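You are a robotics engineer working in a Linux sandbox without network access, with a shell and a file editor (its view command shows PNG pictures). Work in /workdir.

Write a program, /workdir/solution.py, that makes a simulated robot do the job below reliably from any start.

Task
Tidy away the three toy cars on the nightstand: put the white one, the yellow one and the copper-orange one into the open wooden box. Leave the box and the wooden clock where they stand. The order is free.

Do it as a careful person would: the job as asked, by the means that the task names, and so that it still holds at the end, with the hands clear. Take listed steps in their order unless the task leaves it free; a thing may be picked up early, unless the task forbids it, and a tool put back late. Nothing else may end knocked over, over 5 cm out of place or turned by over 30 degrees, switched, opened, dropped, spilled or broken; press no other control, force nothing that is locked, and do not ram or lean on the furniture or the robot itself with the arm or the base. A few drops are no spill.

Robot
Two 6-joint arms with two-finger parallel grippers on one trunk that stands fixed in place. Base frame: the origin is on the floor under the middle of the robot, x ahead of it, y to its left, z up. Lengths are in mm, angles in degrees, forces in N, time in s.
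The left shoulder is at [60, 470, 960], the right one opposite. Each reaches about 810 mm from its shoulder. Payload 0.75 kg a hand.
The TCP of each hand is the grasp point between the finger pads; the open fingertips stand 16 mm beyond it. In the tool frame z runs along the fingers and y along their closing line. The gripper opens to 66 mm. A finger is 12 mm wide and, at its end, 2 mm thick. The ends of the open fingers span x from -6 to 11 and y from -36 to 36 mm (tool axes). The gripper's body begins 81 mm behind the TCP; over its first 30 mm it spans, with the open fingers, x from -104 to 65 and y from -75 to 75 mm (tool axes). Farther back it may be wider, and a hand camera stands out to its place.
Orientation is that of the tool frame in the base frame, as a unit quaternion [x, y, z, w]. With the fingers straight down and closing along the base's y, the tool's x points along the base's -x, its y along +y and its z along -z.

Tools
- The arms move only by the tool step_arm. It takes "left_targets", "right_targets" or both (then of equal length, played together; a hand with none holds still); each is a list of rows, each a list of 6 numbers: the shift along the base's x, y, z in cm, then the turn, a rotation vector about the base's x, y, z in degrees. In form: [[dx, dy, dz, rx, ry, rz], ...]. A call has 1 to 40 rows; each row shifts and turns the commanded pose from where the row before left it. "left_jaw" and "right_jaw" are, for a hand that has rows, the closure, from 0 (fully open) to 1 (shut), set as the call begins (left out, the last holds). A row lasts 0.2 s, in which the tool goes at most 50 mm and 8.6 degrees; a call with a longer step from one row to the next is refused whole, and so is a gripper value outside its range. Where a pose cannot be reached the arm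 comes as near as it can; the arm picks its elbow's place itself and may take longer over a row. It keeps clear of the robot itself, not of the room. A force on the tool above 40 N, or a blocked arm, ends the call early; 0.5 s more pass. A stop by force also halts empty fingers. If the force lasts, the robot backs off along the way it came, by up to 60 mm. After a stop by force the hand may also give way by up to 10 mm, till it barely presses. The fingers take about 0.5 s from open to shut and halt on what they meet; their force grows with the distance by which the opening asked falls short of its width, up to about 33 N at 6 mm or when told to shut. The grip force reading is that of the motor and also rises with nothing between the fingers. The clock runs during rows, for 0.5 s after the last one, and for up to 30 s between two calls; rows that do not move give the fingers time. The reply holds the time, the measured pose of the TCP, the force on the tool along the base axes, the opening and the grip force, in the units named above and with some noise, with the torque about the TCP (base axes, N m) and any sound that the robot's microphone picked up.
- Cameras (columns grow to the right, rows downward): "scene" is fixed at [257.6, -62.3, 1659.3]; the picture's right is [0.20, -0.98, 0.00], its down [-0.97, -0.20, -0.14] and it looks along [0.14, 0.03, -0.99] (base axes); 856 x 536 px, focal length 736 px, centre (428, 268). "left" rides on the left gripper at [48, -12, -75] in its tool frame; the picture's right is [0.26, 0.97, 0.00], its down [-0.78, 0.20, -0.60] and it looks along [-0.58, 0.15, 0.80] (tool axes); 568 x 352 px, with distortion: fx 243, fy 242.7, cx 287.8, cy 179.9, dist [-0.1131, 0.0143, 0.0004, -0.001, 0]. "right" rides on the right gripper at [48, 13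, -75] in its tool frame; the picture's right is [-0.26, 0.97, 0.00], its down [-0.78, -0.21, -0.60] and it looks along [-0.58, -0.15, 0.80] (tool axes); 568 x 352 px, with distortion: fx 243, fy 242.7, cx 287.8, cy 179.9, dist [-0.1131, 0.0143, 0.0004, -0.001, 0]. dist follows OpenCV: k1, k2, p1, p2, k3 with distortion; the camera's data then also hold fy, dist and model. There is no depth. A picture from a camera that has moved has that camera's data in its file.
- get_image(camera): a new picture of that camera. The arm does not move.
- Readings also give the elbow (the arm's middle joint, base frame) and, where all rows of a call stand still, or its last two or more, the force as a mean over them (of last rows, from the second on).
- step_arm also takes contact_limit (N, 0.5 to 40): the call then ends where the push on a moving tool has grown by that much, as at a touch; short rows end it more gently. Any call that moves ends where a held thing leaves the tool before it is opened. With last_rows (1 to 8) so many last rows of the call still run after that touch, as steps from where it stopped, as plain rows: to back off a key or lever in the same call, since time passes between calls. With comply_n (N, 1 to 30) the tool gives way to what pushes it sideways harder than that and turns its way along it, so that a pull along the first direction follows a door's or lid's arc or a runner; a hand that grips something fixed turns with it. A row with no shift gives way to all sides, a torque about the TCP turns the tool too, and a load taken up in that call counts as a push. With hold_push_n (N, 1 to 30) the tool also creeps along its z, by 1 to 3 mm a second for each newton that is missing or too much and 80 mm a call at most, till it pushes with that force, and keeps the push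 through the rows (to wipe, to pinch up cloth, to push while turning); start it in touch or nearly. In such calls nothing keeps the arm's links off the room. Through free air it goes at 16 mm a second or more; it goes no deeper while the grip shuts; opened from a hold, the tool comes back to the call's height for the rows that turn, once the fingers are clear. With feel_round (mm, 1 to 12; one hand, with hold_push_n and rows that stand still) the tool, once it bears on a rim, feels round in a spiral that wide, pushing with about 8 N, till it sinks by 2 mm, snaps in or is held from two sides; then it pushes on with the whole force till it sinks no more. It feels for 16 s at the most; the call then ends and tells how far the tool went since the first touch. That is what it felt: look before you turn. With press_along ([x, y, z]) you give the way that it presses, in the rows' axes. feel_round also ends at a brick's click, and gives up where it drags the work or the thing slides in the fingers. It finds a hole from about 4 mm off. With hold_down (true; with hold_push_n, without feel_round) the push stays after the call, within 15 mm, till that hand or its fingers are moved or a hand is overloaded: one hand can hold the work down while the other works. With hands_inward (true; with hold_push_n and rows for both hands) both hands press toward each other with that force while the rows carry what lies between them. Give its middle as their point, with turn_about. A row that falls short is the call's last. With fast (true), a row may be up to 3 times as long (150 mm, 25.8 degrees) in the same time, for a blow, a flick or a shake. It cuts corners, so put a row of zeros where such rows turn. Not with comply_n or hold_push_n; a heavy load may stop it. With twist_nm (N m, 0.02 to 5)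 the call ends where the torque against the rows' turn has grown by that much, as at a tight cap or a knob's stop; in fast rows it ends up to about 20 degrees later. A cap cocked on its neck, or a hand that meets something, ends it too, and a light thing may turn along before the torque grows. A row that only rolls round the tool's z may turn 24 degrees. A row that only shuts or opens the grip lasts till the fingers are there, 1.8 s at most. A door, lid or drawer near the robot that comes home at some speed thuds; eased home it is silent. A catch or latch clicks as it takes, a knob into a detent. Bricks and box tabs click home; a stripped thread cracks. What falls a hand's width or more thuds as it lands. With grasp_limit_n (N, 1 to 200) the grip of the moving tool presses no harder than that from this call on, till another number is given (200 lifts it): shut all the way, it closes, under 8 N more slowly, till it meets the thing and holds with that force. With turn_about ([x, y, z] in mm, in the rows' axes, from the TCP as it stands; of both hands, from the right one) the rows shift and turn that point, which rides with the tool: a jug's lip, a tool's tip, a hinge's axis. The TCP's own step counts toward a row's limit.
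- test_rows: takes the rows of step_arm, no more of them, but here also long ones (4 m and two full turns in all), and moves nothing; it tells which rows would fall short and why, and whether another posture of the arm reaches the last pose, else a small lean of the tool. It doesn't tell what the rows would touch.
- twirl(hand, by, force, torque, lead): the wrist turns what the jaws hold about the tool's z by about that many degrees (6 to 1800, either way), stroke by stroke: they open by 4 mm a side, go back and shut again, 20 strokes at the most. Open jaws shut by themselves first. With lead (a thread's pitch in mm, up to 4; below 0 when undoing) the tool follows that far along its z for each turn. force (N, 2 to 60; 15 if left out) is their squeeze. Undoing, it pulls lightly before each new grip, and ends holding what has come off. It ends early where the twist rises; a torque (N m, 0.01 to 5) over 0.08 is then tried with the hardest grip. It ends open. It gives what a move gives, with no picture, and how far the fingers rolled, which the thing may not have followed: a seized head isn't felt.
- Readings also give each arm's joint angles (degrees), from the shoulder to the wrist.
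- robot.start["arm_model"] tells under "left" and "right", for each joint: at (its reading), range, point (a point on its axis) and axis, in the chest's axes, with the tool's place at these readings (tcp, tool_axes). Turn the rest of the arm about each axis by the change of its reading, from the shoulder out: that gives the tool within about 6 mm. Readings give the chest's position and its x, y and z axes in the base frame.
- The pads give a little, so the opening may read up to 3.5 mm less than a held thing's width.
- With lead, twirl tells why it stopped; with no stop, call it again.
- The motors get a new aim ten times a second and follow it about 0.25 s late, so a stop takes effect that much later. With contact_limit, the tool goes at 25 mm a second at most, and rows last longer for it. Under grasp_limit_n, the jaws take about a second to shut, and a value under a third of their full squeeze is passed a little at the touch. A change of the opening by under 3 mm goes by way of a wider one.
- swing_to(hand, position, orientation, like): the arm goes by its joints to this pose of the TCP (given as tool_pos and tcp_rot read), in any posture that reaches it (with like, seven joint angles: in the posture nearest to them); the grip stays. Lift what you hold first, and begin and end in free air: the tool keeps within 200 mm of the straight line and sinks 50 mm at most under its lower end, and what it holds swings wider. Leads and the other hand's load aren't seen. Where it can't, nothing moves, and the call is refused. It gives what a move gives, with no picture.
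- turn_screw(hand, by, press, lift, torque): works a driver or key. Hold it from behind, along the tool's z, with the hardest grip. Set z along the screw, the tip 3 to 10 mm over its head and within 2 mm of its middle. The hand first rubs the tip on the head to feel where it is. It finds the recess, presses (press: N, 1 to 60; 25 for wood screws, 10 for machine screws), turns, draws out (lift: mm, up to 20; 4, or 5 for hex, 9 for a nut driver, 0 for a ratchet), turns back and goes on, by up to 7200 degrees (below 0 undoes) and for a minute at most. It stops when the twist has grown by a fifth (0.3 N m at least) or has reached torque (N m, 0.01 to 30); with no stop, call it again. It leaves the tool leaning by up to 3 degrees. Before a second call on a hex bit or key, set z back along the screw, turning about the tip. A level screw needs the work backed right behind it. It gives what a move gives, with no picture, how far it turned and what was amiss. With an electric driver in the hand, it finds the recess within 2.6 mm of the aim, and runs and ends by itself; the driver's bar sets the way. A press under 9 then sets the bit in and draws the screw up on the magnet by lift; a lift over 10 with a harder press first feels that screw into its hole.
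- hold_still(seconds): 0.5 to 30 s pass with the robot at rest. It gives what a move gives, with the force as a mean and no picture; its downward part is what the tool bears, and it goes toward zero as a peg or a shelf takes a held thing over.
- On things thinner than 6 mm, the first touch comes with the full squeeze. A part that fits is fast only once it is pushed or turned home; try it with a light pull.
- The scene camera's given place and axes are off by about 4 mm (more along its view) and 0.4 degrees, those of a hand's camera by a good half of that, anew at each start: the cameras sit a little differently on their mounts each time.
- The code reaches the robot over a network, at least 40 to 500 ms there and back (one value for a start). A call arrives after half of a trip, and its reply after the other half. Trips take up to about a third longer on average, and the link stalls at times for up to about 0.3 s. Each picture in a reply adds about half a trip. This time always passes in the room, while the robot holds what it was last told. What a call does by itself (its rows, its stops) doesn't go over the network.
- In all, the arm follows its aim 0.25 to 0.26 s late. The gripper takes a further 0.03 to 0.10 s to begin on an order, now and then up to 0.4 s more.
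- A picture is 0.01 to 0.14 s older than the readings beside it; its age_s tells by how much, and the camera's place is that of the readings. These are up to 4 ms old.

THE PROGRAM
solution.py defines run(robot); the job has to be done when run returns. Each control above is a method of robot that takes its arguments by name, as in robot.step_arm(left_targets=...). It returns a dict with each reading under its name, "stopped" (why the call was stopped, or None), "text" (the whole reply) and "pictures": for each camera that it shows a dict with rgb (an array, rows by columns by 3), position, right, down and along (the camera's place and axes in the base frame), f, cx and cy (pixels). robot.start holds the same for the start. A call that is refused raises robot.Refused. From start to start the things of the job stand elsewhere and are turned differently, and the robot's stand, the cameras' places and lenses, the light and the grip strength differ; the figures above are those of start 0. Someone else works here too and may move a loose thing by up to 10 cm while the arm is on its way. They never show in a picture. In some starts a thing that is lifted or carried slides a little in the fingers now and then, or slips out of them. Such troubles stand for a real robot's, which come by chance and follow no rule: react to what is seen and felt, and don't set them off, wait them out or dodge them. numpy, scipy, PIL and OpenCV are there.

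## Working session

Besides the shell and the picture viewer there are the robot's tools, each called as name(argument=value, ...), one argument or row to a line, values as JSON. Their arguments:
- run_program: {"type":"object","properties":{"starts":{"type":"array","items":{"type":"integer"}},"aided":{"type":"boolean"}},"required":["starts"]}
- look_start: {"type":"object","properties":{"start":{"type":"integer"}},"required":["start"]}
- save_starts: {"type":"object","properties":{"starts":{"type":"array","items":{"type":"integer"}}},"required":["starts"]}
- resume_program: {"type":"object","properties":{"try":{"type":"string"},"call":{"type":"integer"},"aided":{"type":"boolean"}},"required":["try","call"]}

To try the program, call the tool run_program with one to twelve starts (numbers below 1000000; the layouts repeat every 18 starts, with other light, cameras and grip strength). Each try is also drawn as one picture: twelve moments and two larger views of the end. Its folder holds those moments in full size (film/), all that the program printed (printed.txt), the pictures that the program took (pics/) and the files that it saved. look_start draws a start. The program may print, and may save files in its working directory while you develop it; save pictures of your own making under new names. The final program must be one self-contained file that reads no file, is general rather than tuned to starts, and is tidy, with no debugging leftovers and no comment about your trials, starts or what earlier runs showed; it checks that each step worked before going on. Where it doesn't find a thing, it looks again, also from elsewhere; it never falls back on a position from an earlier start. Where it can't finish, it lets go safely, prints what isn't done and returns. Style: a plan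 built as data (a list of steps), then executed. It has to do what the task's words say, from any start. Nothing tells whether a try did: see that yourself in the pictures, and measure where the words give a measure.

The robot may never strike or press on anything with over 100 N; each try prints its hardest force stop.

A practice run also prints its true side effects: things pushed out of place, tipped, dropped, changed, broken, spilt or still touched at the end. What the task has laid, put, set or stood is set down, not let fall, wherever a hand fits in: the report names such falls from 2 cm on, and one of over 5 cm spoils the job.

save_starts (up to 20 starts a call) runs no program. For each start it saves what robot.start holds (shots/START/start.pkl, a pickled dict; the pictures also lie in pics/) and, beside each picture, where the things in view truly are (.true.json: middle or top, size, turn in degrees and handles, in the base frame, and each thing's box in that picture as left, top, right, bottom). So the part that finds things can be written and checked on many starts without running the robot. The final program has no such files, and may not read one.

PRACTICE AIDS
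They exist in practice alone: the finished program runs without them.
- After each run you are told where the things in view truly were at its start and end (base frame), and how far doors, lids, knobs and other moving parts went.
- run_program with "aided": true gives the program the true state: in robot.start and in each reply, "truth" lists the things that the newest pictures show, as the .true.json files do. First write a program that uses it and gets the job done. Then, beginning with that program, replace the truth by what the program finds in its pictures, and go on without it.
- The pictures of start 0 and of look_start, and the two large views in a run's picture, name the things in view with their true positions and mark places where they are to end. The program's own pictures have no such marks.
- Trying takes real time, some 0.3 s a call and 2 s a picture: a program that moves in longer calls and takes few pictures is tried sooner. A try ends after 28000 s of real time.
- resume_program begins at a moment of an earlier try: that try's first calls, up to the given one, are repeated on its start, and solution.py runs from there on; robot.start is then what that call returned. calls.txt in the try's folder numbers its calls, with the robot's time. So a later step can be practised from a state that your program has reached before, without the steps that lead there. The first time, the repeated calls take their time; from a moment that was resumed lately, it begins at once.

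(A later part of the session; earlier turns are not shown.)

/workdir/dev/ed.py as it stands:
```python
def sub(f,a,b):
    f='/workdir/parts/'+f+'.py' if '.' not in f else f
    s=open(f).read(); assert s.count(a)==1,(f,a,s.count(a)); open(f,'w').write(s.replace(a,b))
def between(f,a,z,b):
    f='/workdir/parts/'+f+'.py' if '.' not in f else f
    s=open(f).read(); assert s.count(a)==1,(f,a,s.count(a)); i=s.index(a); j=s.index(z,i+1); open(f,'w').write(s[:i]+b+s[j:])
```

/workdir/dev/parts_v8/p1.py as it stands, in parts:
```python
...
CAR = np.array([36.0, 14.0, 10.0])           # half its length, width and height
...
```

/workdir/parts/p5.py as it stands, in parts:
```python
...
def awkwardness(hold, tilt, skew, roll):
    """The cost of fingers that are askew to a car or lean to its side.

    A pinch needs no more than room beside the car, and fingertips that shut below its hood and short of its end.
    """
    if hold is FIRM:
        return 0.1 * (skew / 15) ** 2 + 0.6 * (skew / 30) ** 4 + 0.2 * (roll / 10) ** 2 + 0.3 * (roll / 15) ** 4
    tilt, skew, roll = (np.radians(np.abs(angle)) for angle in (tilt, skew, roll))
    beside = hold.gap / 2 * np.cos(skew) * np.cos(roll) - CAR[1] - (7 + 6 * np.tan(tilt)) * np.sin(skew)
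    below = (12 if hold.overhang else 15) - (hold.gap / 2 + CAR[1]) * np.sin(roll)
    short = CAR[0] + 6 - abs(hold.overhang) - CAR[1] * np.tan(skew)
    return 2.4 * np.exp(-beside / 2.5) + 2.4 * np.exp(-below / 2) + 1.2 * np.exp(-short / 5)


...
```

```bash
cd /workdir && cat parts/p6.py
```

```text
# ---------------------------------------------------------------- moving a hand

TOUCH_STEP = 3.0
FRICTION_PLAY = 0.1                          # degrees within which a joint's friction turns round
THINNEST_HOLD = 4.0                          # the least gap of fingers that hold a car
USUAL_OFFSETS = np.array([0.7, 0.4, 0.4, 2.0, 1.5, 2.0])     # of the joints from their readings
USUAL_DRIFT, USUAL_MISS = 9.0, 2.0           # of all that the scene camera shows, and of one edge


class Hitch(Exception):
    """A step did not work."""


def turns_between(poses):
    """The rotation vector from each pose to the next."""
    return Rotation.from_matrix(poses[1:, :3, :3] @ np.swapaxes(poses[:-1, :3, :3], 1, 2)).as_rotvec(degrees=True)


class Hand:
    """Moves one arm along postures, and knows what it holds."""

    def __init__(self, robot, name):
        self.robot, self.name, self.arm = robot, name, Arm(name, robot.start)
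        self.offsets = np.zeros(6)           # by how much the joints truly differ from their readings
        self.read(robot.start)
        self.aim = self.joints               # the posture that the last command was meant to give
        self.drag = np.zeros(6)              # from -1 to 1: the way in which each joint last moved
        self.car = self.load = None          # the name of a held car, and its pose in the tool's axes
        self.way_back = None                 # the move that puts a held car back where it was taken
        self.goal = self.refuge = None       # poses of the tool: the one it is after, and one to draw back to
        self.failures = []                   # postures of the goals that it has given up
        self.own_view = View(robot.start["pictures"][name])      # its camera in the tool's axes
        self.own_view.pose = inverse(self.tool) @ self.own_view.pose
        cover_fingers(self.own_view, np.eye(4), OPEN)

    def locate(self, read_tool):
        self.joints = self.arm.joints(shift(*self.arm.drift) @ read_tool) + self.offsets

    def read(self, reply):
        tool = shift(*reply[f"{self.name}_tool_pos"])
        tool[:3, :3] = Rotation.from_quat(reply[f"{self.name}_tcp_rot"]).as_matrix()
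        self.locate(tool)
        self.gap, self.push = reply[f"{self.name}_finger_gap"], reply[f"{self.name}_force"][2]

    def correct(self, offsets, drift):
        self.aim, self.joints = self.aim + offsets - self.offsets, self.joints + offsets - self.offsets
        self.offsets, self.arm.drift = offsets, drift

    @property
    def tool(self):
        return self.arm.tool(self.joints)

    def play(self, postures, gap=None, drag=None):
        """One call through these postures; the drag follows from their steps unless it is given."""
        postures, drags = np.array([self.aim, *postures]), [self.drag]
        for step in np.diff(postures, axis=0):
            drags.append(np.clip(drags[-1] + step / FRICTION_PLAY, -1, 1) if drag is None else drag)
        poses = self.arm.command(postures - self.offsets, np.array(drags))
        rows = np.hstack([np.diff(poses[:, :3, 3], axis=0) / 10, turns_between(poses)])
        pieces = 1 + np.maximum(length(rows[:, :3]) / 4.5, length(rows[:, 3:]) / 8).astype(int)
        rows = np.repeat(rows / pieces[:, None], pieces, 0)
        jaw = {} if gap is None else {f"{self.name}_jaw": 1 - gap / OPEN}
        reply = self.robot.step_arm(**{f"{self.name}_targets": rows.tolist()}, **jaw)
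        self.read(reply)
        self.aim, self.drag = postures[-1], drags[-1]
        if reply["stopped"]:
            self.aim, self.drag = self.joints, np.zeros(6)
            self.read(self.robot.hold_still(seconds=0.8))
        if self.car and self.gap < THINNEST_HOLD:
            car, self.car, self.load = self.car, None, None
            raise Hitch(f"the {car} car slipped out of the fingers")
        if reply["stopped"]:
            raise Hitch(f"the {self.name} arm was stopped: {reply['stopped']}")

    def set_gap(self, gap):
        self.play([self.aim] * 4, gap)

    def follow(self, path, pace=8.0):
        """Go along a path at so many mm a row, and correct the course after each call."""
        tools = self.arm.tool(path)
        ways = np.maximum(detour(path[1:], path[:-1]), apart(tools[1:], tools[:-1]))
        clock = np.cumsum([0, *np.maximum(ways / pace, length(turns_between(tools)) / 6)])
        ticks = np.linspace(0, clock[-1], int(clock[-1]) + 2)[1:]
        postures = np.column_stack([np.interp(ticks, clock, joint) for joint in path.T])
        for some in np.array_split(postures, 1 + len(postures) // 13):
            self.play([*some, some[-1]])
            self.aim = self.joints
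            if apart(self.tool, self.arm.tool(some[-1])) > 35:
                raise Hitch(f"the {self.name} arm does not follow its path")

    def settle(self, tool, tolerance=1.5):
        """Go straight to a pose nearby, and correct until the readings agree with it."""
        goal = self.arm.joints(tool)
        if joint_room(goal) < -2:
            raise Hitch(f"the {self.name} arm does not reach there")
        for _ in range(3):
            if apart(self.tool, tool) > tolerance or length(turns_between(np.array([self.tool, tool]))) > tolerance:
                self.follow(np.linspace(self.aim, goal, 8))
        if apart(self.tool, tool) > tolerance + 5:
            raise Hitch(f"something holds the {self.name} hand back")

    def rise(self):
        self.settle(shift(0, 0, LIFT) @ self.tool, 5.0)

    def touch(self, farthest, nearest=0.0):
        """Creep straight down until the hand stops following, and ease it off; tells whether it touched.

        Before it has gone as far as nearest, a light brush does not stop it.
        """
        start, gone, pushes = self.arm.tool(self.aim), [0.0], [self.push]
        for way in np.arange(TOUCH_STEP, farthest + 2 * TOUCH_STEP, TOUCH_STEP):
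            self.play([self.arm.joints(shift(0, 0, -way) @ start)])
            gone.append((start - self.tool)[2, 3])
            stalled = len(gone) > 2 and gone[-1] - gone[-3] < 0.9 * TOUCH_STEP and gone[-1] > nearest - TOUCH_STEP
            pressing = gone[-1] - gone[-2] < TOUCH_STEP / 2 and self.push > max(np.median(pushes), 7) + 7
            pushes.append(self.push)
            if stalled or pressing:
                self.ease_off()
                return True
        self.aim = self.joints
        return False

    def ease_off(self):
        """Pull against the joints' friction, harder and harder, until the hand just comes off the ground."""
        ground, goal = self.tool[2, 3], self.arm.joints(shift(0, 0, 1) @ self.tool)
        drag = np.clip(2 * (goal - self.joints) / FRICTION_PLAY, -1, 1)
        lead = (self.arm.command(goal, drag) - self.arm.command(goal, 0 * drag))[2, 3]
        for part in np.arange(0.2, 2.2, 1.5 / max(lead, 4)):
            self.play([goal], drag=part * drag)
            if self.tool[2, 3] > ground + 0.5:
                break
        self.aim, self.drag = self.joints, min(part, 1) * drag


@dataclass
class Sighting:
    """Strokes (k x 2 x 3) of a thing, as a hand's camera and as the scene camera showed them."""
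    hand: Hand
    reading: np.ndarray                      # the joint angles as they were read
    seen: np.ndarray                         # in the axes of the hand's camera
    charted: np.ndarray

    def misses(self):
        """By how many mm the ends of the charted strokes miss the seen ones, with the arm as it is corrected."""
        camera = self.hand.arm.tool(self.reading + self.hand.offsets) @ self.hand.own_view.pose
        across = unit(np.cross(self.seen[:, :1], self.seen[:, 1:]))
        return (local(camera, self.charted) * across).sum(-1).ravel()


def reconcile(hands, sightings):
    """Find the joints' offsets and the scene camera's drift that best explain all sightings, and correct the hands."""
    def misses(errors):
        for hand, offsets in zip(hands, errors[2:].reshape(-1, 6)):
            hand.correct(offsets * USUAL_OFFSETS, np.append(errors[:2] * USUAL_DRIFT, 0.0))
        return np.concatenate([errors, *[sighting.misses() / USUAL_MISS for sighting in sightings]])

    misses(least_squares(misses, np.zeros(2 + 6 * len(hands)), loss="soft_l1", f_scale=1.5).x)


# ---------------------------------------------------------------- the steps

SURE_ROOM, SURE_BOX, SURE_CLOCK, SURE_RIM = 0.19, 0.17, 0.35, 0.09    # the least scores of a thing that is found
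CLEAR_CAR = 0.6                              # the least score of a car that is found against expectation
HELD_CAR = 0.36                              # and of one that the fingers are known to hold
FAINT_GROUND = 0.15                          # the weight of the ground around a car whose place is known
MOVED = 36.0                                 # a car that is seen this far from its place has moved
NEAR = 24.0                                  # the last look at a car is from this far back
DOORS_GAP = 26.6                             # what the gap reads when a car is held squarely by its doors
CABIN_GAP = 19.0                             # below this gap, a car may hang by its cabin


class Job:
    """What the robot knows, and the steps that plans are made of. A step that fails raises Hitch."""

    def __init__(self, robot):
        self.robot = robot
        self.hands = {name: Hand(robot, name) for name in ("left", "right")}
        self.world, self.room_known = None, False
        self.charted = {}                    # the poses of the box and the cars at the last look from above
        self.sightings = []
        self.wood = {}                       # for each camera, the colour that the nightstand has in it
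        self.done = set()                    # the cars that have been seen in the box
        self.missing = set()                 # the things that the last look did not show
        self.unseen = None                   # points of the nightstand, and for each the need to see it
        self.mirages = []                    # names and poses of cars that were not there at a closer look
        self.doubted_grips = []              # the names of the cars that were let go for a poor grip
        self.doubted_box = None              # a pose of the box that a close look did not bear out

    # -- helpers

    def space(self, hand, without=None):
        other, = (other for other in self.hands.values() if other is not hand)
        return Space(self.world, hand.arm, other.arm.bulk(other.joints), without or hand.car, hand.failures)

    def spaces(self, without=None):
        return {name: self.space(hand, without) for name, hand in self.hands.items()}

    def cars_to_come(self):
        """How many cars will need room in the box after the next one."""
        return len(PAINTS) - len(self.world.boxed_cars()) - 1

    def travel(self, hand, tool, without=None, landing=False, insist=False):
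        """Plan a route to a pose of the tool and follow it, the slower the tighter it is."""
        space = self.space(hand, without)
        path, risk = space.route(hand.aim, hand.arm.joints(tool), hand.gap, hand.load, landing)
        if risk > RISKY_ROUTE and not insist:
            raise Hitch(f"the {hand.name} arm has no clear way")
        hand.follow(path, 8 + 26 / (1 + space.risk(path[1:], hand.gap, hand.load, landing) / 0.03))

    def view(self, camera):
        """A new picture, with the arms and the pendant masked."""
        view = View(self.robot.get_image(camera=camera)["pictures"][camera])
        if camera in self.hands:
            hand = self.hands[camera]
            hand.locate(view.pose @ inverse(hand.own_view.pose))
            view.pose = hand.tool @ hand.own_view.pose
            cover_fingers(view, hand.tool, hand.gap)
        for hand in self.hands.values():
            if hand.name != camera:
                view.cover_balls(*hand.arm.balls(hand.joints, hand.gap))
        if self.room_known:
            if camera == "scene":
                cover_lamp(view, self.world.lamp)
            view.wood = self.wood[camera] = wood_colour(view, self.world, self.wood.get(camera))
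        return view

    def calibrate(self, hand, view, name, pose, strokes):
        """Correct the arms and the view by a charted thing that the view shows; returns the thing's corrected pose."""
        seen = inverse(view.pose) @ pose
        if name in self.charted:
            charted = place(facing(self.charted[name], pose), strokes)
            self.sightings.append(Sighting(hand, hand.joints - hand.offsets, place(seen, strokes), charted))
            reconcile(self.hands.values(), self.sightings)
            view.pose = hand.tool @ hand.own_view.pose
        return view.pose @ seen

    def note_car(self, name, pose, roll):
        self.world.cars[name], self.world.rolls[name] = pose, roll
        self.done = self.done | {name} if self.world.in_box(pose[:3, 3]) else self.done - {name}

    def spot(self, view, things):
        """Search a picture for these things and note those that it shows; returns the others."""
        world, missing = self.world, set(things)
        if "box" in things:
            pose, score = find_box(view, world)
            if score > SURE_BOX:
                world.move_box(pose)
                missing.remove("box")
        if "clock" in things:
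            pose, score = find_clock(view, world)
            if score > SURE_CLOCK:
                world.clock = pose
                missing.remove("clock")
        names = [name for name in PAINTS if name in things]
        upright = [name for name in self.done if not world.rolls[name]]
        for name, (pose, roll, score) in seek_cars(view, world, names, world.stand, STAND, upright).items():
            unlikely = name in self.done and not world.in_box(pose[:3, 3])
            unlikely |= any(other == name and apart(pose, mirage) < 25 for other, mirage in self.mirages)
            if score > CLEAR_CAR or not unlikely:
                self.note_car(name, pose, roll)
                missing.remove(name)
        return missing

    def sight(self, hand, name):
        """Note a car as the hand's camera shows it near where it should be."""
        world, view = self.world, self.view(hand.name)
        expected, roll = world.cars[name], world.rolls[name]
        fit = seek_cars(view, world, [name], expected, (MOVED + 6, MOVED + 6)).get(name)
        if fit is None:
            pose, score = settle_car(view, world, name, expected, roll, [7, 7, 0, 5], (2.5, 1.2), FAINT_GROUND)
            fit = pose, roll, score
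        pose, roll, score = fit
        if score < SURE_CAR or apart(pose, expected) > MOVED:
            self.mirages += [] if name in world.boxed_cars() else [(name, expected)]
            raise Hitch(f"the {name} car is not where it should be")
        pose, _ = settle_car(view, world, name, pose, roll, [2, 2, 4, 1.5], [0.7], 0.5)
        pose = self.calibrate(hand, view, name, pose, strokes_along(rectangle(CAR[[1, 1]], 0), 100))
        self.note_car(name, standing(*pose[:3, 3], yaw_of(pose)), roll)
< truncated lines 279-331 >
...ra shows, and note where it cannot see."""
        if not self.room_known:
            self.find_room()
        if not self.room_known:
            raise Hitch("the nightstand is not to be seen")
        world, view = self.world, self.view("scene")
        missing = self.spot(view, {"box", "clock", *PAINTS})
        self.charted = {name: pose for name, pose in {"box": world.box, **world.cars}.items() if name not in missing}
        self.missing = missing - self.done - (set() if world.clock is None else {"clock"})
        points = world.parked(world.on_stand(20, -10), 0)[:, :3, 3]
        shown = view.read(blurred(view.clear, 12 * view.scale(points[0])), view.pixels(points))
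        need = 1.1 - shown * world.shows(view.eye, points)
        for name in self.missing & set(world.cars):
            need += 3 * (length(points - world.cars[name][:3, 3]) < 60)
            if name not in world.boxed_cars():
                del world.cars[name]
        self.unseen = points, need

    def forget_mirages(self):
        self.mirages = []

    def peek(self, hand, tool):
        """Search for the missing things with a hand's camera."""
        hand.set_gap(OPEN)
        self.travel(hand, tool)
        self.missing = self.spot(self.view(hand.name), self.missing)

    # -- taking a car

    def reach(self, hand, move):
        hand.goal = move.grip
        hand.set_gap(move.hold.gap)
        self.travel(hand, move.grip @ shift(0, 0, -STANDOFF))
        hand.refuge = hand.tool

    def choose_grip(self, hand, move):
        """Look at the car, and choose the grip anew for where it is seen."""
        pose = self.sight(hand, move.car)
        tools, tilts, costs = grips(self.space(hand, move.car), pose, move.hold)
        costs += pitch_cost(tilts - move.rest.tilts) + 0.003 * detour(*map(hand.arm.joints, (tools, move.grip)))
        if costs.min() > min(move.cost + 0.8, TOO_COSTLY):
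            raise Hitch(f"the {hand.name} hand has no good grip on the {move.car} car")
        move.tilt, move.grip = tilts[costs.argmin()], tools[costs.argmin()]

    def close_in(self, hand, move):
        """Come near the car, and correct until the camera shows it in line with the fingers."""
        self.travel(hand, move.grip @ shift(0, 0, -NEAR), landing=True)
        for _ in range(3):
            hand.settle(move.grip @ shift(0, 0, -NEAR), 2.5)
            before = self.world.cars[move.car]
            pose = facing(self.sight(hand, move.car), before)
            if apart(pose, before) > 12 or abs(wrap(yaw_of(pose) - yaw_of(before))) > 12:
                raise Hitch(f"the {move.car} car has moved")
            move.grip = pose @ inverse(before) @ move.grip
            if np.all(np.abs(local(move.grip, hand.tool[:3, 3])[:2]) < 5):
                return
        raise Hitch(f"the {hand.name} hand does not come to rest over the {move.car} car")

    def grip(self, hand, move):
        """Feel down for the nightstand with the car between the fingers, and shut them."""
        pose, above = self.world.cars[move.car], shift(0, 0, 13) @ move.grip
        for _ in range(2):
            hand.settle(above, 2.0)
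            hand.touch(24, nearest=11)
            off_middle = (hand.tool - move.grip)[:3, 3] @ pose[:3, 0]
            if abs(off_middle) < 4.5:
                break
            above = shift(*-pose[:3, 0] * off_middle / 2) @ above
        if hand.tool[2, 3] - move.grip[2, 3] > 11:
            raise Hitch(f"the {hand.name} hand met something above the {move.car} car")
        hand.set_gap(0.0)
        if hand.gap < THINNEST_HOLD:
            raise Hitch(f"the {hand.name} hand did not get hold of the {move.car} car")
        self.charted.pop(move.car, None)
        hand.car = move.car
        hand.load = facing(load_at(move.tilt) @ shift(move.hold.overhang, 0, -1), inverse(move.grip) @ pose)
        hand.way_back = replace(move, rest=Rests(pose, move.grip, move.grip @ shift(0, 0, -STANDOFF), move.tilt, 0.0))

    def check_grip(self, hand):
        """A car that is held by a wheel or an end would swing. If the gap is odd, look, and let go of such a car."""
        if abs(hand.gap - DOORS_GAP) < 1.6:
            return
        seen = self.sight_load(hand, self.view(hand.name), (-25, 0, 25))
        central = seen and abs(tilt_and_offset(hand.load)[1][0, 3]) < 9
        if not central and self.doubted_grips.count(hand.car) < 3:
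            self.doubted_grips.append(hand.car)
            hand.car = hand.load = None
            hand.set_gap(PICK_GAP)
            raise Hitch(f"the {hand.name} hand got a poor grip on the {self.doubted_grips[-1]} car")

    def lift(self, hand):
        """Raise the car a little. If it slides in the fingers, it goes straight back down."""
        name, gap = hand.car, hand.gap
        hand.rise()
        if abs(hand.gap - gap) > 4:
            self.lower(hand)
            self.let_go(hand)
            raise Hitch(f"the {name} car slid in the fingers")

    # -- leaving a car

    def tow(self, hand, move):
        """Draw a pinched car over the nightstand, and lower it."""
        hand.way_back = hand.refuge = None
        stages = towing(hand.tool, hand.load, move.rest.spots)
        if not np.isfinite(self.space(hand).rate(stages[1:], REST_GAP, hand.load)):
            raise Hitch(f"there is no clear way to tow the {hand.car} car")
        hand.follow(hand.arm.joints(np.array([hand.tool, *stages])), 5.0)
        hand.refuge = hand.tool @ shift(0, 0, -STANDOFF)
        self.lower(hand)

    def carry(self, hand, move):
        hand.goal, hand.refuge = move.rest.tools, None
        self.travel(hand, move.rest.hovers)
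        hand.refuge = hand.tool

    def check_load(self, hand):
        self.sight_load(hand, self.view(hand.name))

    def choose_place(self, hand, move):
        """Look at the held car and into the box, and choose the place anew for what is seen."""
        for _ in range(3):
            view = self.view(hand.name)
            self.sight_load(hand, view)
            self.sight_box(hand, view)
            tilt, offset = tilt_and_offset(hand.load)
            rests = box_rests(self.spaces(hand.car), self.cars_to_come(), offset)[hand.name]
            detours = detour(hand.arm.joints(rests.hovers), hand.aim)
            costs = rests.costs_after(tilt) + 0.001 * detours
            if costs.min(initial=np.inf) > min(move.cost + 0.8, TOO_COSTLY):
                break
            move.rest = rests[costs.argmin()]
            self.carry(hand, move)
            if detours[costs.argmin()] < 150:
                return
        raise Hitch(f"the {hand.name} hand finds no good place in the box")

    def set_down(self, hand, move):
        """Lower the car until it touches."""
        wheels = place(move.rest.tools @ hand.load, combinations((-30, 30), (-14, 14), [-CAR[2]]))
        landed = shift(0, 0, max(footing(move.rest.spots)[2] - wheels[:, 2].min(), 0)) @ move.rest.tools
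        self.travel(hand, shift(0, 0, 13) @ landed, landing=True)
        hand.settle(shift(0, 0, 13) @ landed, 3.0)
        if not hand.touch(32) or hand.tool[2, 3] - landed[2, 3] > 14:
            raise Hitch(f"the {hand.car} car did not come to stand where it should")

    def lower(self, hand):
        """Lower the car straight down onto whatever is below it."""
        hand.touch(hand.tool[2, 3] - TOP)

    def let_go(self, hand):
        name, pose, hand.car, hand.load = hand.car, hand.tool @ hand.load, None, None
        self.world.cars[name] = self.world.parked(pose[:3, 3], yaw_of(pose))
        hand.set_gap(max(RELEASE_GAP, hand.gap + 10))
        hand.rise()
        if hand.refuge is not None:
            self.travel(hand, hand.refuge, name, landing=True, insist=True)

    def confirm(self, hand, move):
        """See that the car stands where it was set down; if that is out of view, the next look has to show it."""
        if hand.own_view.sees(local(hand.tool, place(self.world.cars[move.car], CAR_BALLS[:, :3]))).all():
            self.sight(hand, move.car)

    def draw_back(self, hand):
        """After trouble: give up the hand's goal, and go back to where it last had room."""
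        goal, refuge, hand.goal, hand.refuge = hand.goal, hand.refuge, None, None
        if goal is not None:
            hand.failures.append(hand.arm.joints(goal))
        if refuge is not None:
            if not hand.car:
                hand.set_gap(max(hand.gap, RELEASE_GAP))
            self.travel(hand, refuge, landing=True, insist=True)


# ---------------------------------------------------------------- the plans

MOST_PLANS, MOST_HITCHES, MOST_RECOVERIES, MOST_ROUTED = 45, 14, 5, 8


def viewpoint(space, own_view, points, need):
    """The clear pose of the tool from which its camera shows most of what is needed, and which points it shows."""
    low, high = (-STAND[0] - 40, -STAND[1], 90, -180, -45, -20), (STAND[0], STAND[1], 260, 180, 45, 20)
    x, y, z, yaw, tilt, roll = np.random.default_rng(0).uniform(low, high, (4000, 6)).T
    tools = space.world.stand @ standing(x, y, z, yaw) @ turn(0, roll) @ turn(1, -tilt) @ FINGERS_DOWN
    inner = cv2.erode(own_view.clear, np.ones((41, 41)), borderValue=0)
    best = None, np.zeros(len(points), bool), 0.0
    for tool in tools[space.rate([tools], OPEN) < 0.04][:400]:
        eye, seen = (tool @ own_view.pose)[:3, 3], local(tool, points)
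        shown = (own_view.read(inner, own_view.pixels(seen)) > 0.5) & own_view.sees(seen)
        shown &= (length(points - eye) < 400) & (unit(eye - points)[:, 2] > 0.55)
        if shown @ need > best[-1]:
            shown &= space.world.shows(eye, points)
            best = surest([best, (tool, shown, shown @ need)])
    return best


def search_plan(job):
    """The steps of one look from elsewhere; none if no such look would show much that is new."""
    points, need = job.unseen
    hand, tool, shown, gain = surest([(hand, *viewpoint(job.space(hand), hand.own_view, points, need))
                                      for hand in job.hands.values()])
    need[shown] = 0
    return [(Job.peek, hand, tool), (Job.park, hand)] if gain > 2 else []


def route_cost(job, move):
    """What the routes to the car and onward with it add to the cost of a move."""
    hand = job.hands[move.hand]
    standoff, lifted, hover = hand.arm.joints(np.array([move.grip @ shift(0, 0, -STANDOFF),
                                                        shift(0, 0, LIFT) @ move.grip, move.rest.hovers]))
    risks = [job.space(hand).route(hand.aim, standoff, move.hold.gap)[1]]
    if move.hold is FIRM:
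        risks.append(job.space(hand, move.car).route(lifted, hover, REST_GAP, load_at(move.tilt))[1])
    return sum(4 * max(risk - CALM_ROUTE, 0) ** 2 if risk <= RISKY_ROUTE else np.inf for risk in risks)


def cheapest(job, moves, best=None):
    """Of these moves and the best one so far, the cheapest with its routes; None if all are too costly."""
    for move in sorted(moves, key=cost_of)[:MOST_ROUTED]:
        if move.cost < min(cost_of(best) - 0.05, TOO_COSTLY):
            move.cost += route_cost(job, move)
            best = move if move.cost < min(cost_of(best), TOO_COSTLY) else best
    return best


def choose_move(job):
    """The best next move, straight into the box or by way of a handier place; None if there is none."""
    world = job.world
    takes = [(job.space(hand, car), car) for hand in job.hands.values()
             for car in world.cars if car not in world.boxed_cars()]
    if world.box is None or not takes:
        return None
    in_box = box_rests(job.spaces(), job.cars_to_come())
    choices = in_box, relay_rests(job.spaces(), in_box)
    best = cheapest(job, [move for space, car in takes
                          for move in carries(space, car, [choice[space.arm.name] for choice in choices])])
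    onward = min(rests.costs.min(initial=np.inf) for rests in in_box.values())
    if cost_of(best) > TOW_COST + onward:
        best = cheapest(job, [move for space, car in takes for move in tows(space, car, onward)], best)
    return best


def move_plan(job):
    """The steps that move one car; none if no car is left that can be moved."""
    move = choose_move(job)
    if move is None:
        return []
    hand = job.hands[move.hand]
    boxing = job.world.in_box(move.rest.spots[:3, 3])
    take = [(Job.reach, hand, move),
            (Job.choose_grip, hand, move),
            (Job.close_in, hand, move),
            (Job.grip, hand, move)]
    carry = [(Job.check_grip, hand),
             (Job.lift, hand),
             (Job.carry, hand, move),
             (Job.choose_place, hand, move) if boxing else (Job.check_load, hand),
             (Job.set_down, hand, move)]
    leave = [(Job.let_go, hand),
             (Job.confirm, hand, move),
             (Job.park, hand),
             (Job.look,)]
    return take + (carry if move.hold is FIRM else [(Job.tow, hand, move)]) + leave


def next_plan(job):
    """Search for what is missing, or else move a car, or else give dismissed sightings another chance."""
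    second_chance = [(Job.forget_mirages,), (Job.look,)] if job.missing and job.mirages else []
    return (search_plan(job) if job.missing else []) or move_plan(job) or second_chance


def recovery_plan(job, attempt):
    """The steps back to empty, parked hands. A held car goes back where it was taken, or failing that straight down."""
    plan = [(Job.draw_back, hand) for hand in job.hands.values()]
    for hand in (hand for hand in job.hands.values() if hand.car):
        if attempt <= 2 and hand.way_back:
            plan += [(Job.carry, hand, hand.way_back), (Job.check_load, hand), (Job.set_down, hand, hand.way_back)]
        elif attempt < MOST_RECOVERIES:
            plan += [(Job.lower, hand)]
        plan += [(Job.let_go, hand)]
    return plan + [(Job.park, hand) for hand in job.hands.values()] + [(Job.look,)]


def execute(job, plan):
    """Take the steps of a plan in their order; tells whether all of them worked."""
    try:
        for action, *arguments in plan:
            action(job, *arguments)
    except (Hitch, job.robot.Refused) as hitch:
        print(f"Trouble: {hitch}")
        return False
    return True


def recover(job):
    """Get back to a safe state after a step has failed; tells whether that worked."""
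    return any(execute(job, recovery_plan(job, attempt)) for attempt in range(1, MOST_RECOVERIES + 1))


def run(robot):
    job = Job(robot)
    plan = [(Job.find_room,), *[(Job.park, hand) for hand in job.hands.values()], (Job.find_room,), (Job.look,)]
    hitches = 0
    for _ in range(MOST_PLANS):
        if not execute(job, plan):
            hitches += 1
            if not recover(job) or hitches >= MOST_HITCHES:
                break
        plan = next_plan(job)
        if not plan:
            break
    left = [name for name in PAINTS if name not in job.done]
    print(f"Not done. Cars not seen in the box: {', '.join(left)}." if left else "All three cars are in the box.")
```

```bash
cd /workdir && grep "TOW\|shut\|PRINT\|sighted\|touch" runs/026_start226/trace.txt | cut -c1-200 | head -80; sed -n 275,335p parts/p6.py
```

```text
[  7   18s   63r] TOW (62, 0, 35, 15, 35) white left 0.40 over 0.0 tilt 30.0 skew -35 roll 15 (332,26,701|-107) -> (369,5,701|-139)
[ 12   61s  100r]  sighted (332,26,701|-106) err(3,2|2) in tool [ 1.  10.3 75.1]
[ 14   64s  107r]  sighted (333,28,702|-106) err(4,4|2) in tool [ 4.8 -2.9 36.8]
[ 25   75s  120r]    touch True z 721.9 3.1/7 1.4/13 0.0/19 0.0/-5 0.0/-4 0.0/-7 -0.1/-8 -0.1/-9 -0.3/-9
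[ 26   76s  122r]    shut 0.0 -> 19.9 [ 0.7 -1.5  4.1]
[ 40   92s  146r]    touch True z 726.7 3.4/8 2.8/7 0.0/11 0.1/14 -0.2/-4 -0.1/-6 0.0/-6 -0.1/-8 0.3/-6 -0.2/-9 -0.9/-9
[ 44   96s  154r]  sighted (364,-11,703|-150) err(4,2|1) in tool [-0.8  3.5 97.5]
[ 47  103s  187r] TOW (58, 16, 15, 10, 35) white left 0.34 over 16 tilt -30.0 skew 15 roll -10 (364,-11,701|-151) -> (372,9,701|49)
[ 52  137s  223r] PRINT Trouble: the white car is not where it should be
[ 57  152s  264r] TOW (48, 25, 15, 10, 35) white right 1.15 over 25 tilt 30.0 skew -15 roll -10 (452,22,701|-134) -> (368,26,701|18)
[ 62  190s  297r]  sighted (451,22,702|-133) err(2,2|1) in tool [-15.7   6.1  82.1]
[ 64  194s  304r]  sighted (453,23,701|-133) err(4,3|1) in tool [-22.1   6.   48.6]
[ 71  202s  314r]    touch True z 713.5 3.5/7 4.7/8 2.5/8 0.0/11 -0.6/-6
[ 72  204s  316r]    shut 0.0 -> 0.2 [0.4 1.1 3.7]
[ 72  204s  316r] PRINT Trouble: the right hand did not get hold of the white car
[ 87  277s  420r] TOW (62, 0, 25, 10, 30) white left 1.03 over 0.0 tilt -25.0 skew 25 roll -10 (475,28,701|-123) -> (385,15,701|94)
[ 92  294s  439r]  sighted (474,29,704|-122) err(2,4|0) in tool [-7.4  3.6 68.1]
[ 94  298s  445r]  sighted (474,29,703|-122) err(2,4|-0) in tool [-2.9  2.1 36.8]
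[104  308s  457r]    touch True z 717.6 2.0/7 4.1/8 1.6/9 0.0/11 -0.3/-2 0.0/-4 0.0/-3 -0.6/-7
[105  310s  459r]    shut 0.0 -> 27.0 [ 0.  -0.1  0.3]
[119  329s  486r]    touch True z 719.8 4.4/8 1.8/8 -0.1/9 -0.1/-7 -0.1/-7 0.2/-8 0.0/-10 -0.2/-11 -0.1/-12 -1.2/-12
[123  334s  494r]  sighted (388,13,703|-75) err(3,3|1) in tool [-4.9  2.8 82.6]
[126  340s  532r] TOW (58, 16, 25, 5, 40) white left 0.43 over -16 tilt 35.0 skew -25 roll 5 (388,13,701|-75) -> (371,6,701|-104)
[131  378s  565r]  sighted (389,12,700|-76) err(4,2|0) in tool [11.7 -4.  61. ]
[133  381s  573r]  sighted (389,11,701|-76) err(4,1|0) in tool [11.5 -6.1 25. ]
[144  393s  586r]    touch True z 717.1 2.4/8 2.2/8 0.1/14 -0.1/18 -0.2/-5 0.1/-5 0.1/-4 0.0/-5 -1.1/-6
[145  394s  588r]    shut 0.0 -> 26.6 [0.2 0.  1.6]
[152  402s  598r]    touch True z 720.7 2.7/8 0.1/10 0.3/12 -0.1/-4 -0.9/-6
[156  407s  607r]  sighted (371,11,700|-83) err(5,2|0) in tool [27.4 -3.3 71.3]
[159  413s  639r] TOW (48, 25, 5, 5, 40) white left 0.38 over 25 tilt -35.0 skew 5 roll 5 (369,11,701|-82) -> (370,-3,701|97)
[164  449s  674r]  sighted (368,11,702|-83) err(2,2|0) in tool [-22.8  -0.6  54.5]
[166  457s  690r]  sighted (368,11,702|-83) err(2,2|0) in tool [-20.4   0.4  18.5]
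[176  473s  705r]    touch True z 712.9 2.7/9 2.7/8 3.3/9 -0.1/13 0.2/17 0.2/-6 0.1/-8 -1.3/-8
[177  474s  707r]    shut 0.0 -> 19.9 [-0.3  0.5 -0.4]
[187  484s  721r]    touch True z 713.4 2.9/7 0.8/11 0.0/10 -0.2/-4 0.1/-5 0.0/-5 -0.3/-7 -0.6/-6
[191  490s  729r]  sighted (367,4,702|-78) err(2,3|-0) in tool [-31.7   4.4  60.2]
[194  496s  766r] TOW (62, 0, 35, 5, 30) white left 0.38 over 0.0 tilt 25.0 skew -35 roll 5 (368,4,701|-78) -> (359,-7,701|-106)
[199  536s  802r]  sighted (369,2,700|-78) err(4,1|-0) in tool [ 0.2  3.3 72.7]
[201  540s  809r]  sighted (368,2,700|-78) err(3,1|-0) in tool [ 1.5  0.4 33.4]
[215  554s  822r]    touch True z 717.3 3.4/8 0.8/10 0.0/13 0.0/18 -0.1/-3 0.1/-4 -0.1/-6 -0.1/-10 0.0/-9 0.0/-12 -0.2/-11 -1.0/-11
[216  555s  825r]    shut 0.0 -> 26.5 [ 0.2 -0.4  1.3]
[224  564s  837r]    touch True z 717.9 5.0/6 2.6/9 0.2/10 0.2/12 -0.4/-2 -0.2/-6
[228  568s  844r]  sighted (360,-21,699|-105) err(5,1|0) in tool [-6.4  1.5 90.6]
[231  576s  868r] PRINT Not done. Cars not seen in the box: white, yellow, copper.
            raise Hitch(f"the {name} car is not where it should be")
        pose, _ = settle_car(view, world, name, pose, roll, [2, 2, 4, 1.5], [0.7], 0.5)
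        pose = self.calibrate(hand, view, name, pose, strokes_along(rectangle(CAR[[1, 1]], 0), 100))
        self.note_car(name, standing(*pose[:3, 3], yaw_of(pose)), roll)
        return world.cars[name]

    def sight_load(self, hand, view, skews=(0,)):
        """See how the held car sits in the fingers, and mask it; tells whether it was seen."""
        sags = (0, 14) if hand.gap < CABIN_GAP else (0,)
        guesses = [hand.tool @ hand.load @ standing(0, 0, -sag, skew) for sag, skew in product(sags, skews)]
        pose, score = surest([settle_car(view, self.world, hand.car, guess, self.world.rolls[hand.car],
                                         [7, 1, 4, 3, 10], (2.5, 1.4, 0.8), FAINT_GROUND) for guess in guesses])
        if score > HELD_CAR:
            hand.load = inverse(hand.tool) @ pose
        view.cover(place(hand.tool @ hand.load, combinations(*[(-half - 2, half + 2) for half in CAR])))
        return score > SURE_CAR

    def sight_box(self, hand, view):
        """See from close by where the box is, if enough of it is in view, and where the cars in it are."""
        world = self.world
        strokes = shown_strokes(view, world.box, BOX_STROKES)
        if len(strokes) >= 50:
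            pose = settle_box(view, world.box, loose=True)
            if rim_score(view, pose) > SURE_RIM:
                self.calibrate(hand, view, "box", pose, strokes[::len(strokes) // 10])
                world.move_box(settle_box(view, world.box, loose=False))
            elif self.doubted_box is None or apart(world.box, self.doubted_box) > 20:
                self.doubted_box = world.box
                raise Hitch("the box is not where it should be")
        for name in world.boxed_cars():
            pose, score = find_cars(view, world, [name], world.box, BOX_INSIDE, world.rolls[name])[name]
            if score > CLEAR_CAR:
                world.cars[name] = pose

    # -- looking

    def find_room(self):
        self.room_known = False
        self.world, score = find_room(self.view("scene"))
        self.room_known = score > SURE_ROOM

    def park(self, hand):
        """Draw an arm in beside its shoulder, where it hides little of the nightstand."""
        outward = np.sign(hand.arm.shoulder[1])
        postures = combinations(outward * np.arange(-20, 41, 10), (-15, -30), [125], [0], [75], (-90, 0, 90))
        middles, radii = hand.arm.balls(postures, OPEN)
        eye = np.array(self.robot.start["pictures"]["scene"]["position"])
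        shadows = eye + (middles - eye) * ((eye[2] - TOP) / (eye[2] - middles[..., 2:]))
        hiding = expit((2 * radii - block_distance(local(self.world.stand, shadows), STAND)) / 15).mean(1)
        ways = detour(postures, hand.aim)
        best = np.argmin(5 * self.space(hand).risk(postures, OPEN) + hiding + 2e-5 * ways)
        if ways[best] > 40:
            self.travel(hand, hand.arm.tool(postures[best]), insist=True)
        hand.goal = hand.refuge = None

    def look(self):
        """Find what the scene camera shows, and note where it cannot see."""
        if not self.room_known:
            self.find_room()
        if not self.room_known:
            raise Hitch("the nightstand is not to be seen")
```

```bash
cd /workdir && cat parts/p1.py parts/p2.py; cat dev/build.sh; cat dev/forcetow.py
```

```text
"""Put the three toy cars on the nightstand into the wooden box.

The program looks, builds a plan for one car as a list of steps, executes it, and looks again.
Lengths are in mm, angles in degrees, poses are 4 x 4 matrices in the robot's base frame.
"""
from dataclasses import dataclass, field, replace
from functools import partial
from itertools import product

import cv2
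import numpy as np
from scipy.interpolate import BSpline
from scipy.optimize import least_squares, minimize
from scipy.spatial import ConvexHull
from scipy.spatial.transform import Rotation
from scipy.special import expit

# ---------------------------------------------------------------- shapes of the things

TOP = 691.0                                  # height of the nightstand's top
STAND = np.array([190.0, 277.0])             # half its depth and width; its x points at the wall
LAMP_OVER_STAND = np.array([10.0, 49.0])     # where the pendant hangs, in the nightstand's axes
LAMP_LOOPS = 18
LAMP_WIRE = np.array([[35, 1448], [155, 1150], [96, 1009], [86, 1021], [35, 1213]], float)  # radius, z
BOX = np.array([70.0, 112.0])                # half its width and length
BOX_WALL, BOX_FLOOR, BOX_HEIGHT = 8.0, 8.0, 66.0
CLOCK = np.array([30.0, 65.0, 100.0])        # half its depth, width and height
CAR = np.array([36.0, 14.0, 10.0])           # half its length, width and height
AXLE = 21.0                                  # how far each axle is from the car's middle

# Colours as (brightness, red over green, green over blue) in logarithms, less the nightstand's.
PAINTS = {"white": (0.8, -0.10, -0.07), "yellow": (0.4, 0.06, 0.82), "copper": (0.33, 0.21, 0.12)}
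DARK, BRIGHT = (-0.8, -0.07, -0.06), (0.5, -0.10, -0.07)
BOX_WOOD = (-0.45, 0.12, 0.13)


# ---------------------------------------------------------------- geometry

UP = np.array([0.0, 0.0, 1.0])


def turn(axis, degrees):
    """Poses that turn about the x (0), y (1) or z (2) axis."""
    angle = np.radians(np.asarray(degrees, float))
    i, j = (axis + 1) % 3, (axis + 2) % 3
    pose = np.tile(np.eye(4), angle.shape + (1, 1))
    pose[..., i, i] = pose[..., j, j] = np.cos(angle)
    pose[..., j, i] = np.sin(angle)
    pose[..., i, j] = -pose[..., j, i]
    return pose


def shift(x=0.0, y=0.0, z=0.0):
    offset = np.stack(np.broadcast_arrays(x, y, z), -1)
    pose = np.tile(np.eye(4), offset.shape[:-1] + (1, 1))
    pose[..., :3, 3] = offset
    return pose


def standing(x, y, z, yaw):
    return shift(x, y, z) @ turn(2, yaw)


def inverse(pose):
    return np.linalg.inv(pose)


def place(pose, points):
    """Points (k x 3) given in the axes of one or many poses, in the outer axes."""
    return points @ np.swapaxes(pose[..., :3, :3], -1, -2) + pose[..., None, :3, 3]


def local(pose, points):
    return ((points - pose[:3, 3]).reshape(-1, 3) @ pose[:3, :3]).reshape(np.shape(points))


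def yaw_of(pose):
    return np.degrees(np.arctan2(pose[..., 1, 0], pose[..., 0, 0]))


def facing(pose, other):
    """The pose, turned half round if its x points away from the other's."""
    return pose @ turn(2, 180 * (pose[:3, 0] @ other[:3, 0] < 0))


def wrap(degrees, period=360.0):
    return (degrees + period / 2) % period - period / 2


def length(vectors):
    return np.sqrt(np.einsum("...i,...i->...", vectors, vectors))


def unit(vectors):
    return vectors / np.maximum(length(vectors), 1e-9)[..., None]


def apart(a, b):
    return length(a[..., :3, 3] - b[..., :3, 3])


def combinations(*axes):
    """Every combination of the axes' values, one column for each axis."""
    return np.stack(np.meshgrid(*axes, indexing="ij"), -1).reshape(-1, len(axes)).astype(float)


def block_distance(points, half):
    """Signed distance from a rectangle or block that lies about the origin."""
    out = np.array([np.abs(points[..., axis]) - size for axis, size in enumerate(half)])
    return np.sqrt((np.maximum(out, 0) ** 2).sum(0)) + np.minimum(out.max(0), 0)


def maximise(score, spread, count, pull):
    """Random search that narrows round by round; score rates many parameter rows at once.

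    A row that is one spread away from zero has to score higher by pull.
    """
    random = np.random.default_rng(0)
    best = np.zeros(len(spread))
    middle, cover = best, np.eye(len(spread))
    for _ in range(6):
        tries = np.vstack([best, random.multivariate_normal(middle, cover, count)])
        scores = score(tries * spread) - pull * length(tries) ** 2
        elite = tries[np.argsort(-scores)[:count // 8]]
        best, middle = elite[0], elite.mean(0)
        cover = 0.25 * cover + 0.75 * np.cov(elite.T)
    return best * spread, scores.max()


def solid(corners):
    """A convex solid as the planes of its faces."""
    return np.unique(ConvexHull(np.array(corners, float)).equations.round(6), axis=0)


def block(xs, ys, zs):
    return solid(list(product(xs, ys, zs)))


def centred_block(half):
    return block(*[(-size, size) for size in half])


def cast(solids, origin, rays):
    """For each ray: how far it goes to the first solid, which that is (-1 for none), the normal there."""
    reach = np.full(len(rays), np.inf)
    which = np.full(len(rays), -1)
    normal = np.zeros((len(rays), 3))
    for index, planes in enumerate(solids):
        slope = rays @ planes[:, :3].T
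        meet = -(planes[:, :3] @ origin + planes[:, 3]) / np.where(np.abs(slope) < 1e-9, 1e-9, slope)
        entries = np.where(slope < -1e-9, meet, -np.inf)
        enter = entries.max(1)
        hit = (enter > 0) & (enter < np.where(slope < -1e-9, np.inf, meet).min(1)) & (enter < reach)
        reach[hit], which[hit], normal[hit] = enter[hit], index, planes[entries[hit].argmax(1), :3]
    return reach, which, normal


# ---------------------------------------------------------------- the arms

UPPER_ARM = np.array([59.55, 300.0])
FOREARM, HAND = 300.0, 199.7
FINGER_TIP, OPEN = 16.0, 66.0
FINGERS_DOWN = turn(1, 180)
DESK = (shift(-60, 0, 800), np.array([250.0, 570.0, 36.0]))    # the slab that carries both arms

# Joints: waist, shoulder, elbow, forearm roll, wrist bend, wrist roll. The ranges keep a reserve,
# and keep the wrist bent so that each pose of the tool has one posture.
JOINT_LOW = np.array([-120.0, -60.0, 14.0, -130.0, 14.0, -168.0])
JOINT_HIGH = np.array([120.0, 68.5, 150.0, 130.0, 102.0, 168.0])

# Degrees by which each joint trails its command: by friction, and for each unit of load by more
# friction and by sag. The loads follow from how far out the elbow, the wrist and the hand are.
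FRICTION = np.array([0.15, 0.42, 0.30, 0.15, 0.18, 0.2])
LOAD_FRICTION = np.array([0, 0.22, 0, 0, 0, 0])
LOAD_SAG = np.array([0, 0.41, 0.17, 0, 0.27, 0])
LOAD_LEVERS = np.array([[0, 0.5, -1, 0, 0, 0], [0, 0.25, 0.5, 0, -1, 0], [0, 0.25, 0.5, 0, 1, 0]]) / 100


def finger_section(z):
    """Half width (tool x) and thickness (tool y) of a finger at this z of the tool."""
    back = FINGER_TIP - z
    return np.minimum(6 + 0.3 * back, 29), np.minimum(2 + 0.37 * back, 27)


def hand_balls(gap):
    """Balls (x, y, z, radius) in the tool's axes that fill the gripper; the fingers come first."""
    balls = []
    for side, z in product((-1, 1), (13, 4, -8, -22, -40, -60)):
        width, thick = finger_section(z)
        radius = max(thick / 2, 2.5)
        balls += [(edge * (width - radius), side * (gap + thick) / 2, z, radius) for edge in (-1, 1)]
    balls += [(edge * x, y, -95, 18) for edge in (-1, 1) for x, y in ((9, -58), (17, -21), (17, 21), (9, 58))]
    balls += [(x, y, -87, 6) for x, y in product((-19, 19), (-69, 69))]
    balls += [(53, 13, -81, 12), (53, -13, -81, 12), (-81, 0, -104, 31), (-46, 0, -110, 18)]
    balls += [(0, 0, -128, 29), (0, 0, -165, 29)]
    return np.array(balls, float)


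FINGER_BALLS = 24
FOREARM_BALLS = np.array([(0, 7, 0, 25), (0, -7, 0, 25), (-35, 13, 0, 26), (-35, -13, 0, 26), (-75, 20, 0, 26),
                          (-75, -20, 0, 26), (-125, 0, 0, 29), (-170, 0, 0, 27), (-215, 0, 0, 28),
                          (-260, 0, 0, 36), (-300, 0, 0, 48)], float)


class Arm:
    """The kinematics of one arm. Joint angles count as the right arm's do, also for the left one."""

    def __init__(self, name, start):
        self.name = name
        self.mount = np.add(start["arm_model"][name]["point"][1], start["chest position"])
        self.drift = np.zeros(3)             # where the scene camera takes the robot's origin to be

    @property
    def shoulder(self):
        return self.mount + self.drift

    def links(self, joints):
        """The poses of the forearm's end and of the tool."""
        waist, lift, elbow, roll, bend, spin = np.moveaxis(joints, -1, 0)
        upper = standing(*self.shoulder, waist) @ turn(1, lift) @ shift(UPPER_ARM[0], 0, UPPER_ARM[1])
        forearm = upper @ turn(1, elbow - 90) @ turn(0, roll) @ shift(FOREARM)
        return forearm, forearm @ turn(1, bend) @ turn(0, spin) @ (shift(HAND) @ turn(1, 90))

    def tool(self, joints):
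        return self.links(joints)[1]

    def joints(self, tool):
        """The joint angles for poses of the tool; a pose beyond reach gets a stretched elbow."""
        along = tool[..., :3, 2]
        x, y, z = np.moveaxis(tool[..., :3, 3] - HAND * along - self.shoulder, -1, 0)
        out, upper = np.hypot(x, y), np.hypot(*UPPER_ARM)
        span = np.hypot(out, z)
        opening = np.arccos(np.clip((upper ** 2 + span ** 2 - FOREARM ** 2) / (2 * upper * span), -1, 1))
        rise = np.arctan2(z, out) + opening
        waist = np.degrees(np.arctan2(y, x))
        lift = np.degrees(np.arctan2(UPPER_ARM[1], UPPER_ARM[0]) - rise)
        droop = np.degrees(np.arctan2(upper * np.sin(rise) - z, out - upper * np.cos(rise)))
        wrist = np.swapaxes(turn(2, waist) @ turn(1, droop), -1, -2) @ tool @ turn(1, -90)
        roll = np.degrees(np.arctan2(wrist[..., 1, 0], -wrist[..., 2, 0]))
        bend = np.degrees(np.arccos(np.clip(wrist[..., 0, 0], -1, 1)))
        spin = np.degrees(np.arctan2(wrist[..., 0, 1], wrist[..., 0, 2]))
        return np.stack([waist, lift, droop + 90 - lift, roll, bend, spin], -1)

    def command(self, joints, drag):
        """The poses to ask for, so that the soft joints come to these angles; drag is the way each last moved."""
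        forearm, tool = self.links(joints)
        masses = np.stack([forearm @ shift(-FOREARM), forearm, tool @ shift(0, 0, -110)], -3)[..., :3, 3]
        loads = ((masses - self.shoulder) @ turn(2, joints[..., 0])[..., :3, :1])[..., 0] @ LOAD_LEVERS
        return self.tool(joints + (FRICTION + LOAD_FRICTION * loads) * drag - LOAD_SAG * loads)

    def balls(self, joints, gap):
        """Middles and radii of the balls that fill the hand and the forearm."""
        forearm, tool = self.links(joints)
        hand = hand_balls(gap)
        middles = np.concatenate([place(tool, hand[:, :3]), place(forearm, FOREARM_BALLS[:, :3])], -2)
        return middles, np.concatenate([hand[:, 3], FOREARM_BALLS[:, 3]])

    def bulk(self, joints):
        """A few large balls that hold the hand and the forearm, for the other arm to keep clear of."""
        forearm, tool = self.links(joints)
        middles = np.vstack([place(tool, np.array([(0, 0, -30), (-15, 0, -105)])),
                             place(forearm, combinations((-30, -150, -270), [0], [0]))])
        return middles, np.array([60.0, 98.0, 60.0, 60.0, 65.0])


def joint_room(joints):
    """How far the joints are inside their ranges."""
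    return np.minimum(joints - JOINT_LOW, JOINT_HIGH - joints).min(-1)


#!/bin/bash
# build.sh [dev]: concatenate the parts; with "dev" the logging hook is appended
cd /workdir; python - "$@" <<'PY'
import glob,sys
s='\n\n\n'.join(open(f).read().strip('\n') for f in sorted(glob.glob('parts/p*.py')))+'\n'
for extra in sys.argv[1:]: s+=open('dev/'+('hook' if extra=='dev' else extra)+'.py').read()
open('solution.py','w').write(s); compile(s,'solution.py','exec'); print(len(s.splitlines()),'lines')
PY
_aw = awkwardness; _spec = {}
_SPECS = [(62, 0, 35, 15, 35), (58, 16, 15, 10, 35), (48, 25, 15, 10, 35), (62, 0, 25, 10, 30), (58, 16, 25, 5, 40), (48, 25, 5, 5, 40), (62, 0, 35, 5, 30)]
def awkwardness(hold, tilt, skew, roll):
    if hold is FIRM: return _aw(hold, tilt, skew, roll)
    g, o, s, r, t = _spec['now']
    return np.where((hold.gap == g) & (abs(hold.overhang) == o) & (abs(skew) == s) & (abs(roll) == r) & (abs(abs(tilt) - t) <= 5), 0.0, 9.0) + 1.9 * ((tilt == 0) & (skew == 0) & (roll == 0)) - 9 * ((tilt == 0) & (skew == 0) & (roll == 0))
def choose_move(job):
    while _SPECS:
        _spec['now'] = _SPECS.pop(0)
        ms = [m for c in job.world.cars for h in job.hands.values() for m in tows(job.space(h, c), c, 0) if m.tilt * (-1) ** (len(_SPECS) + int(job.robot.start['left_tool_pos'][0])) > 0]
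        m = cheapest(job, ms)
        if m:
            _p('TOW', _spec['now'], m.car, m.hand, f'{m.cost:.2f} over {m.hold.overhang} tilt {m.tilt} skew {wrap(np.degrees(np.arctan2(m.grip[1,1],m.grip[0,1]))-90-yaw_of(job.world.cars[m.car]),180):.0f} roll {np.degrees(np.arcsin(m.grip[2,1])):.0f}', _f(job.world.cars[m.car]), '->', _f(m.rest.spots))
            return m
```

```bash
cd /workdir/dev && python - <<'E'
from ed import *
sub('p5','''    short = CAR[0] + 6 - abs(hold.overhang) - CAR[1] * np.tan(skew)
    return 2.4 * np.exp(-beside / 2.5) + 2.4 * np.exp(-below / 2) + 1.2 * np.exp(-short / 5)''',
'''    short = CAR[0] - abs(hold.overhang) - CAR[1] * np.tan(skew) - 30 * np.sin(roll)
    return 2.4 * (np.exp(-beside / 2.5) + np.exp(-below / 2) + np.exp(-short / 3))''')
E
./build.sh dev && rm -rf parts_v9 && cp -r ../parts parts_v9
```

```text
1909 lines
```

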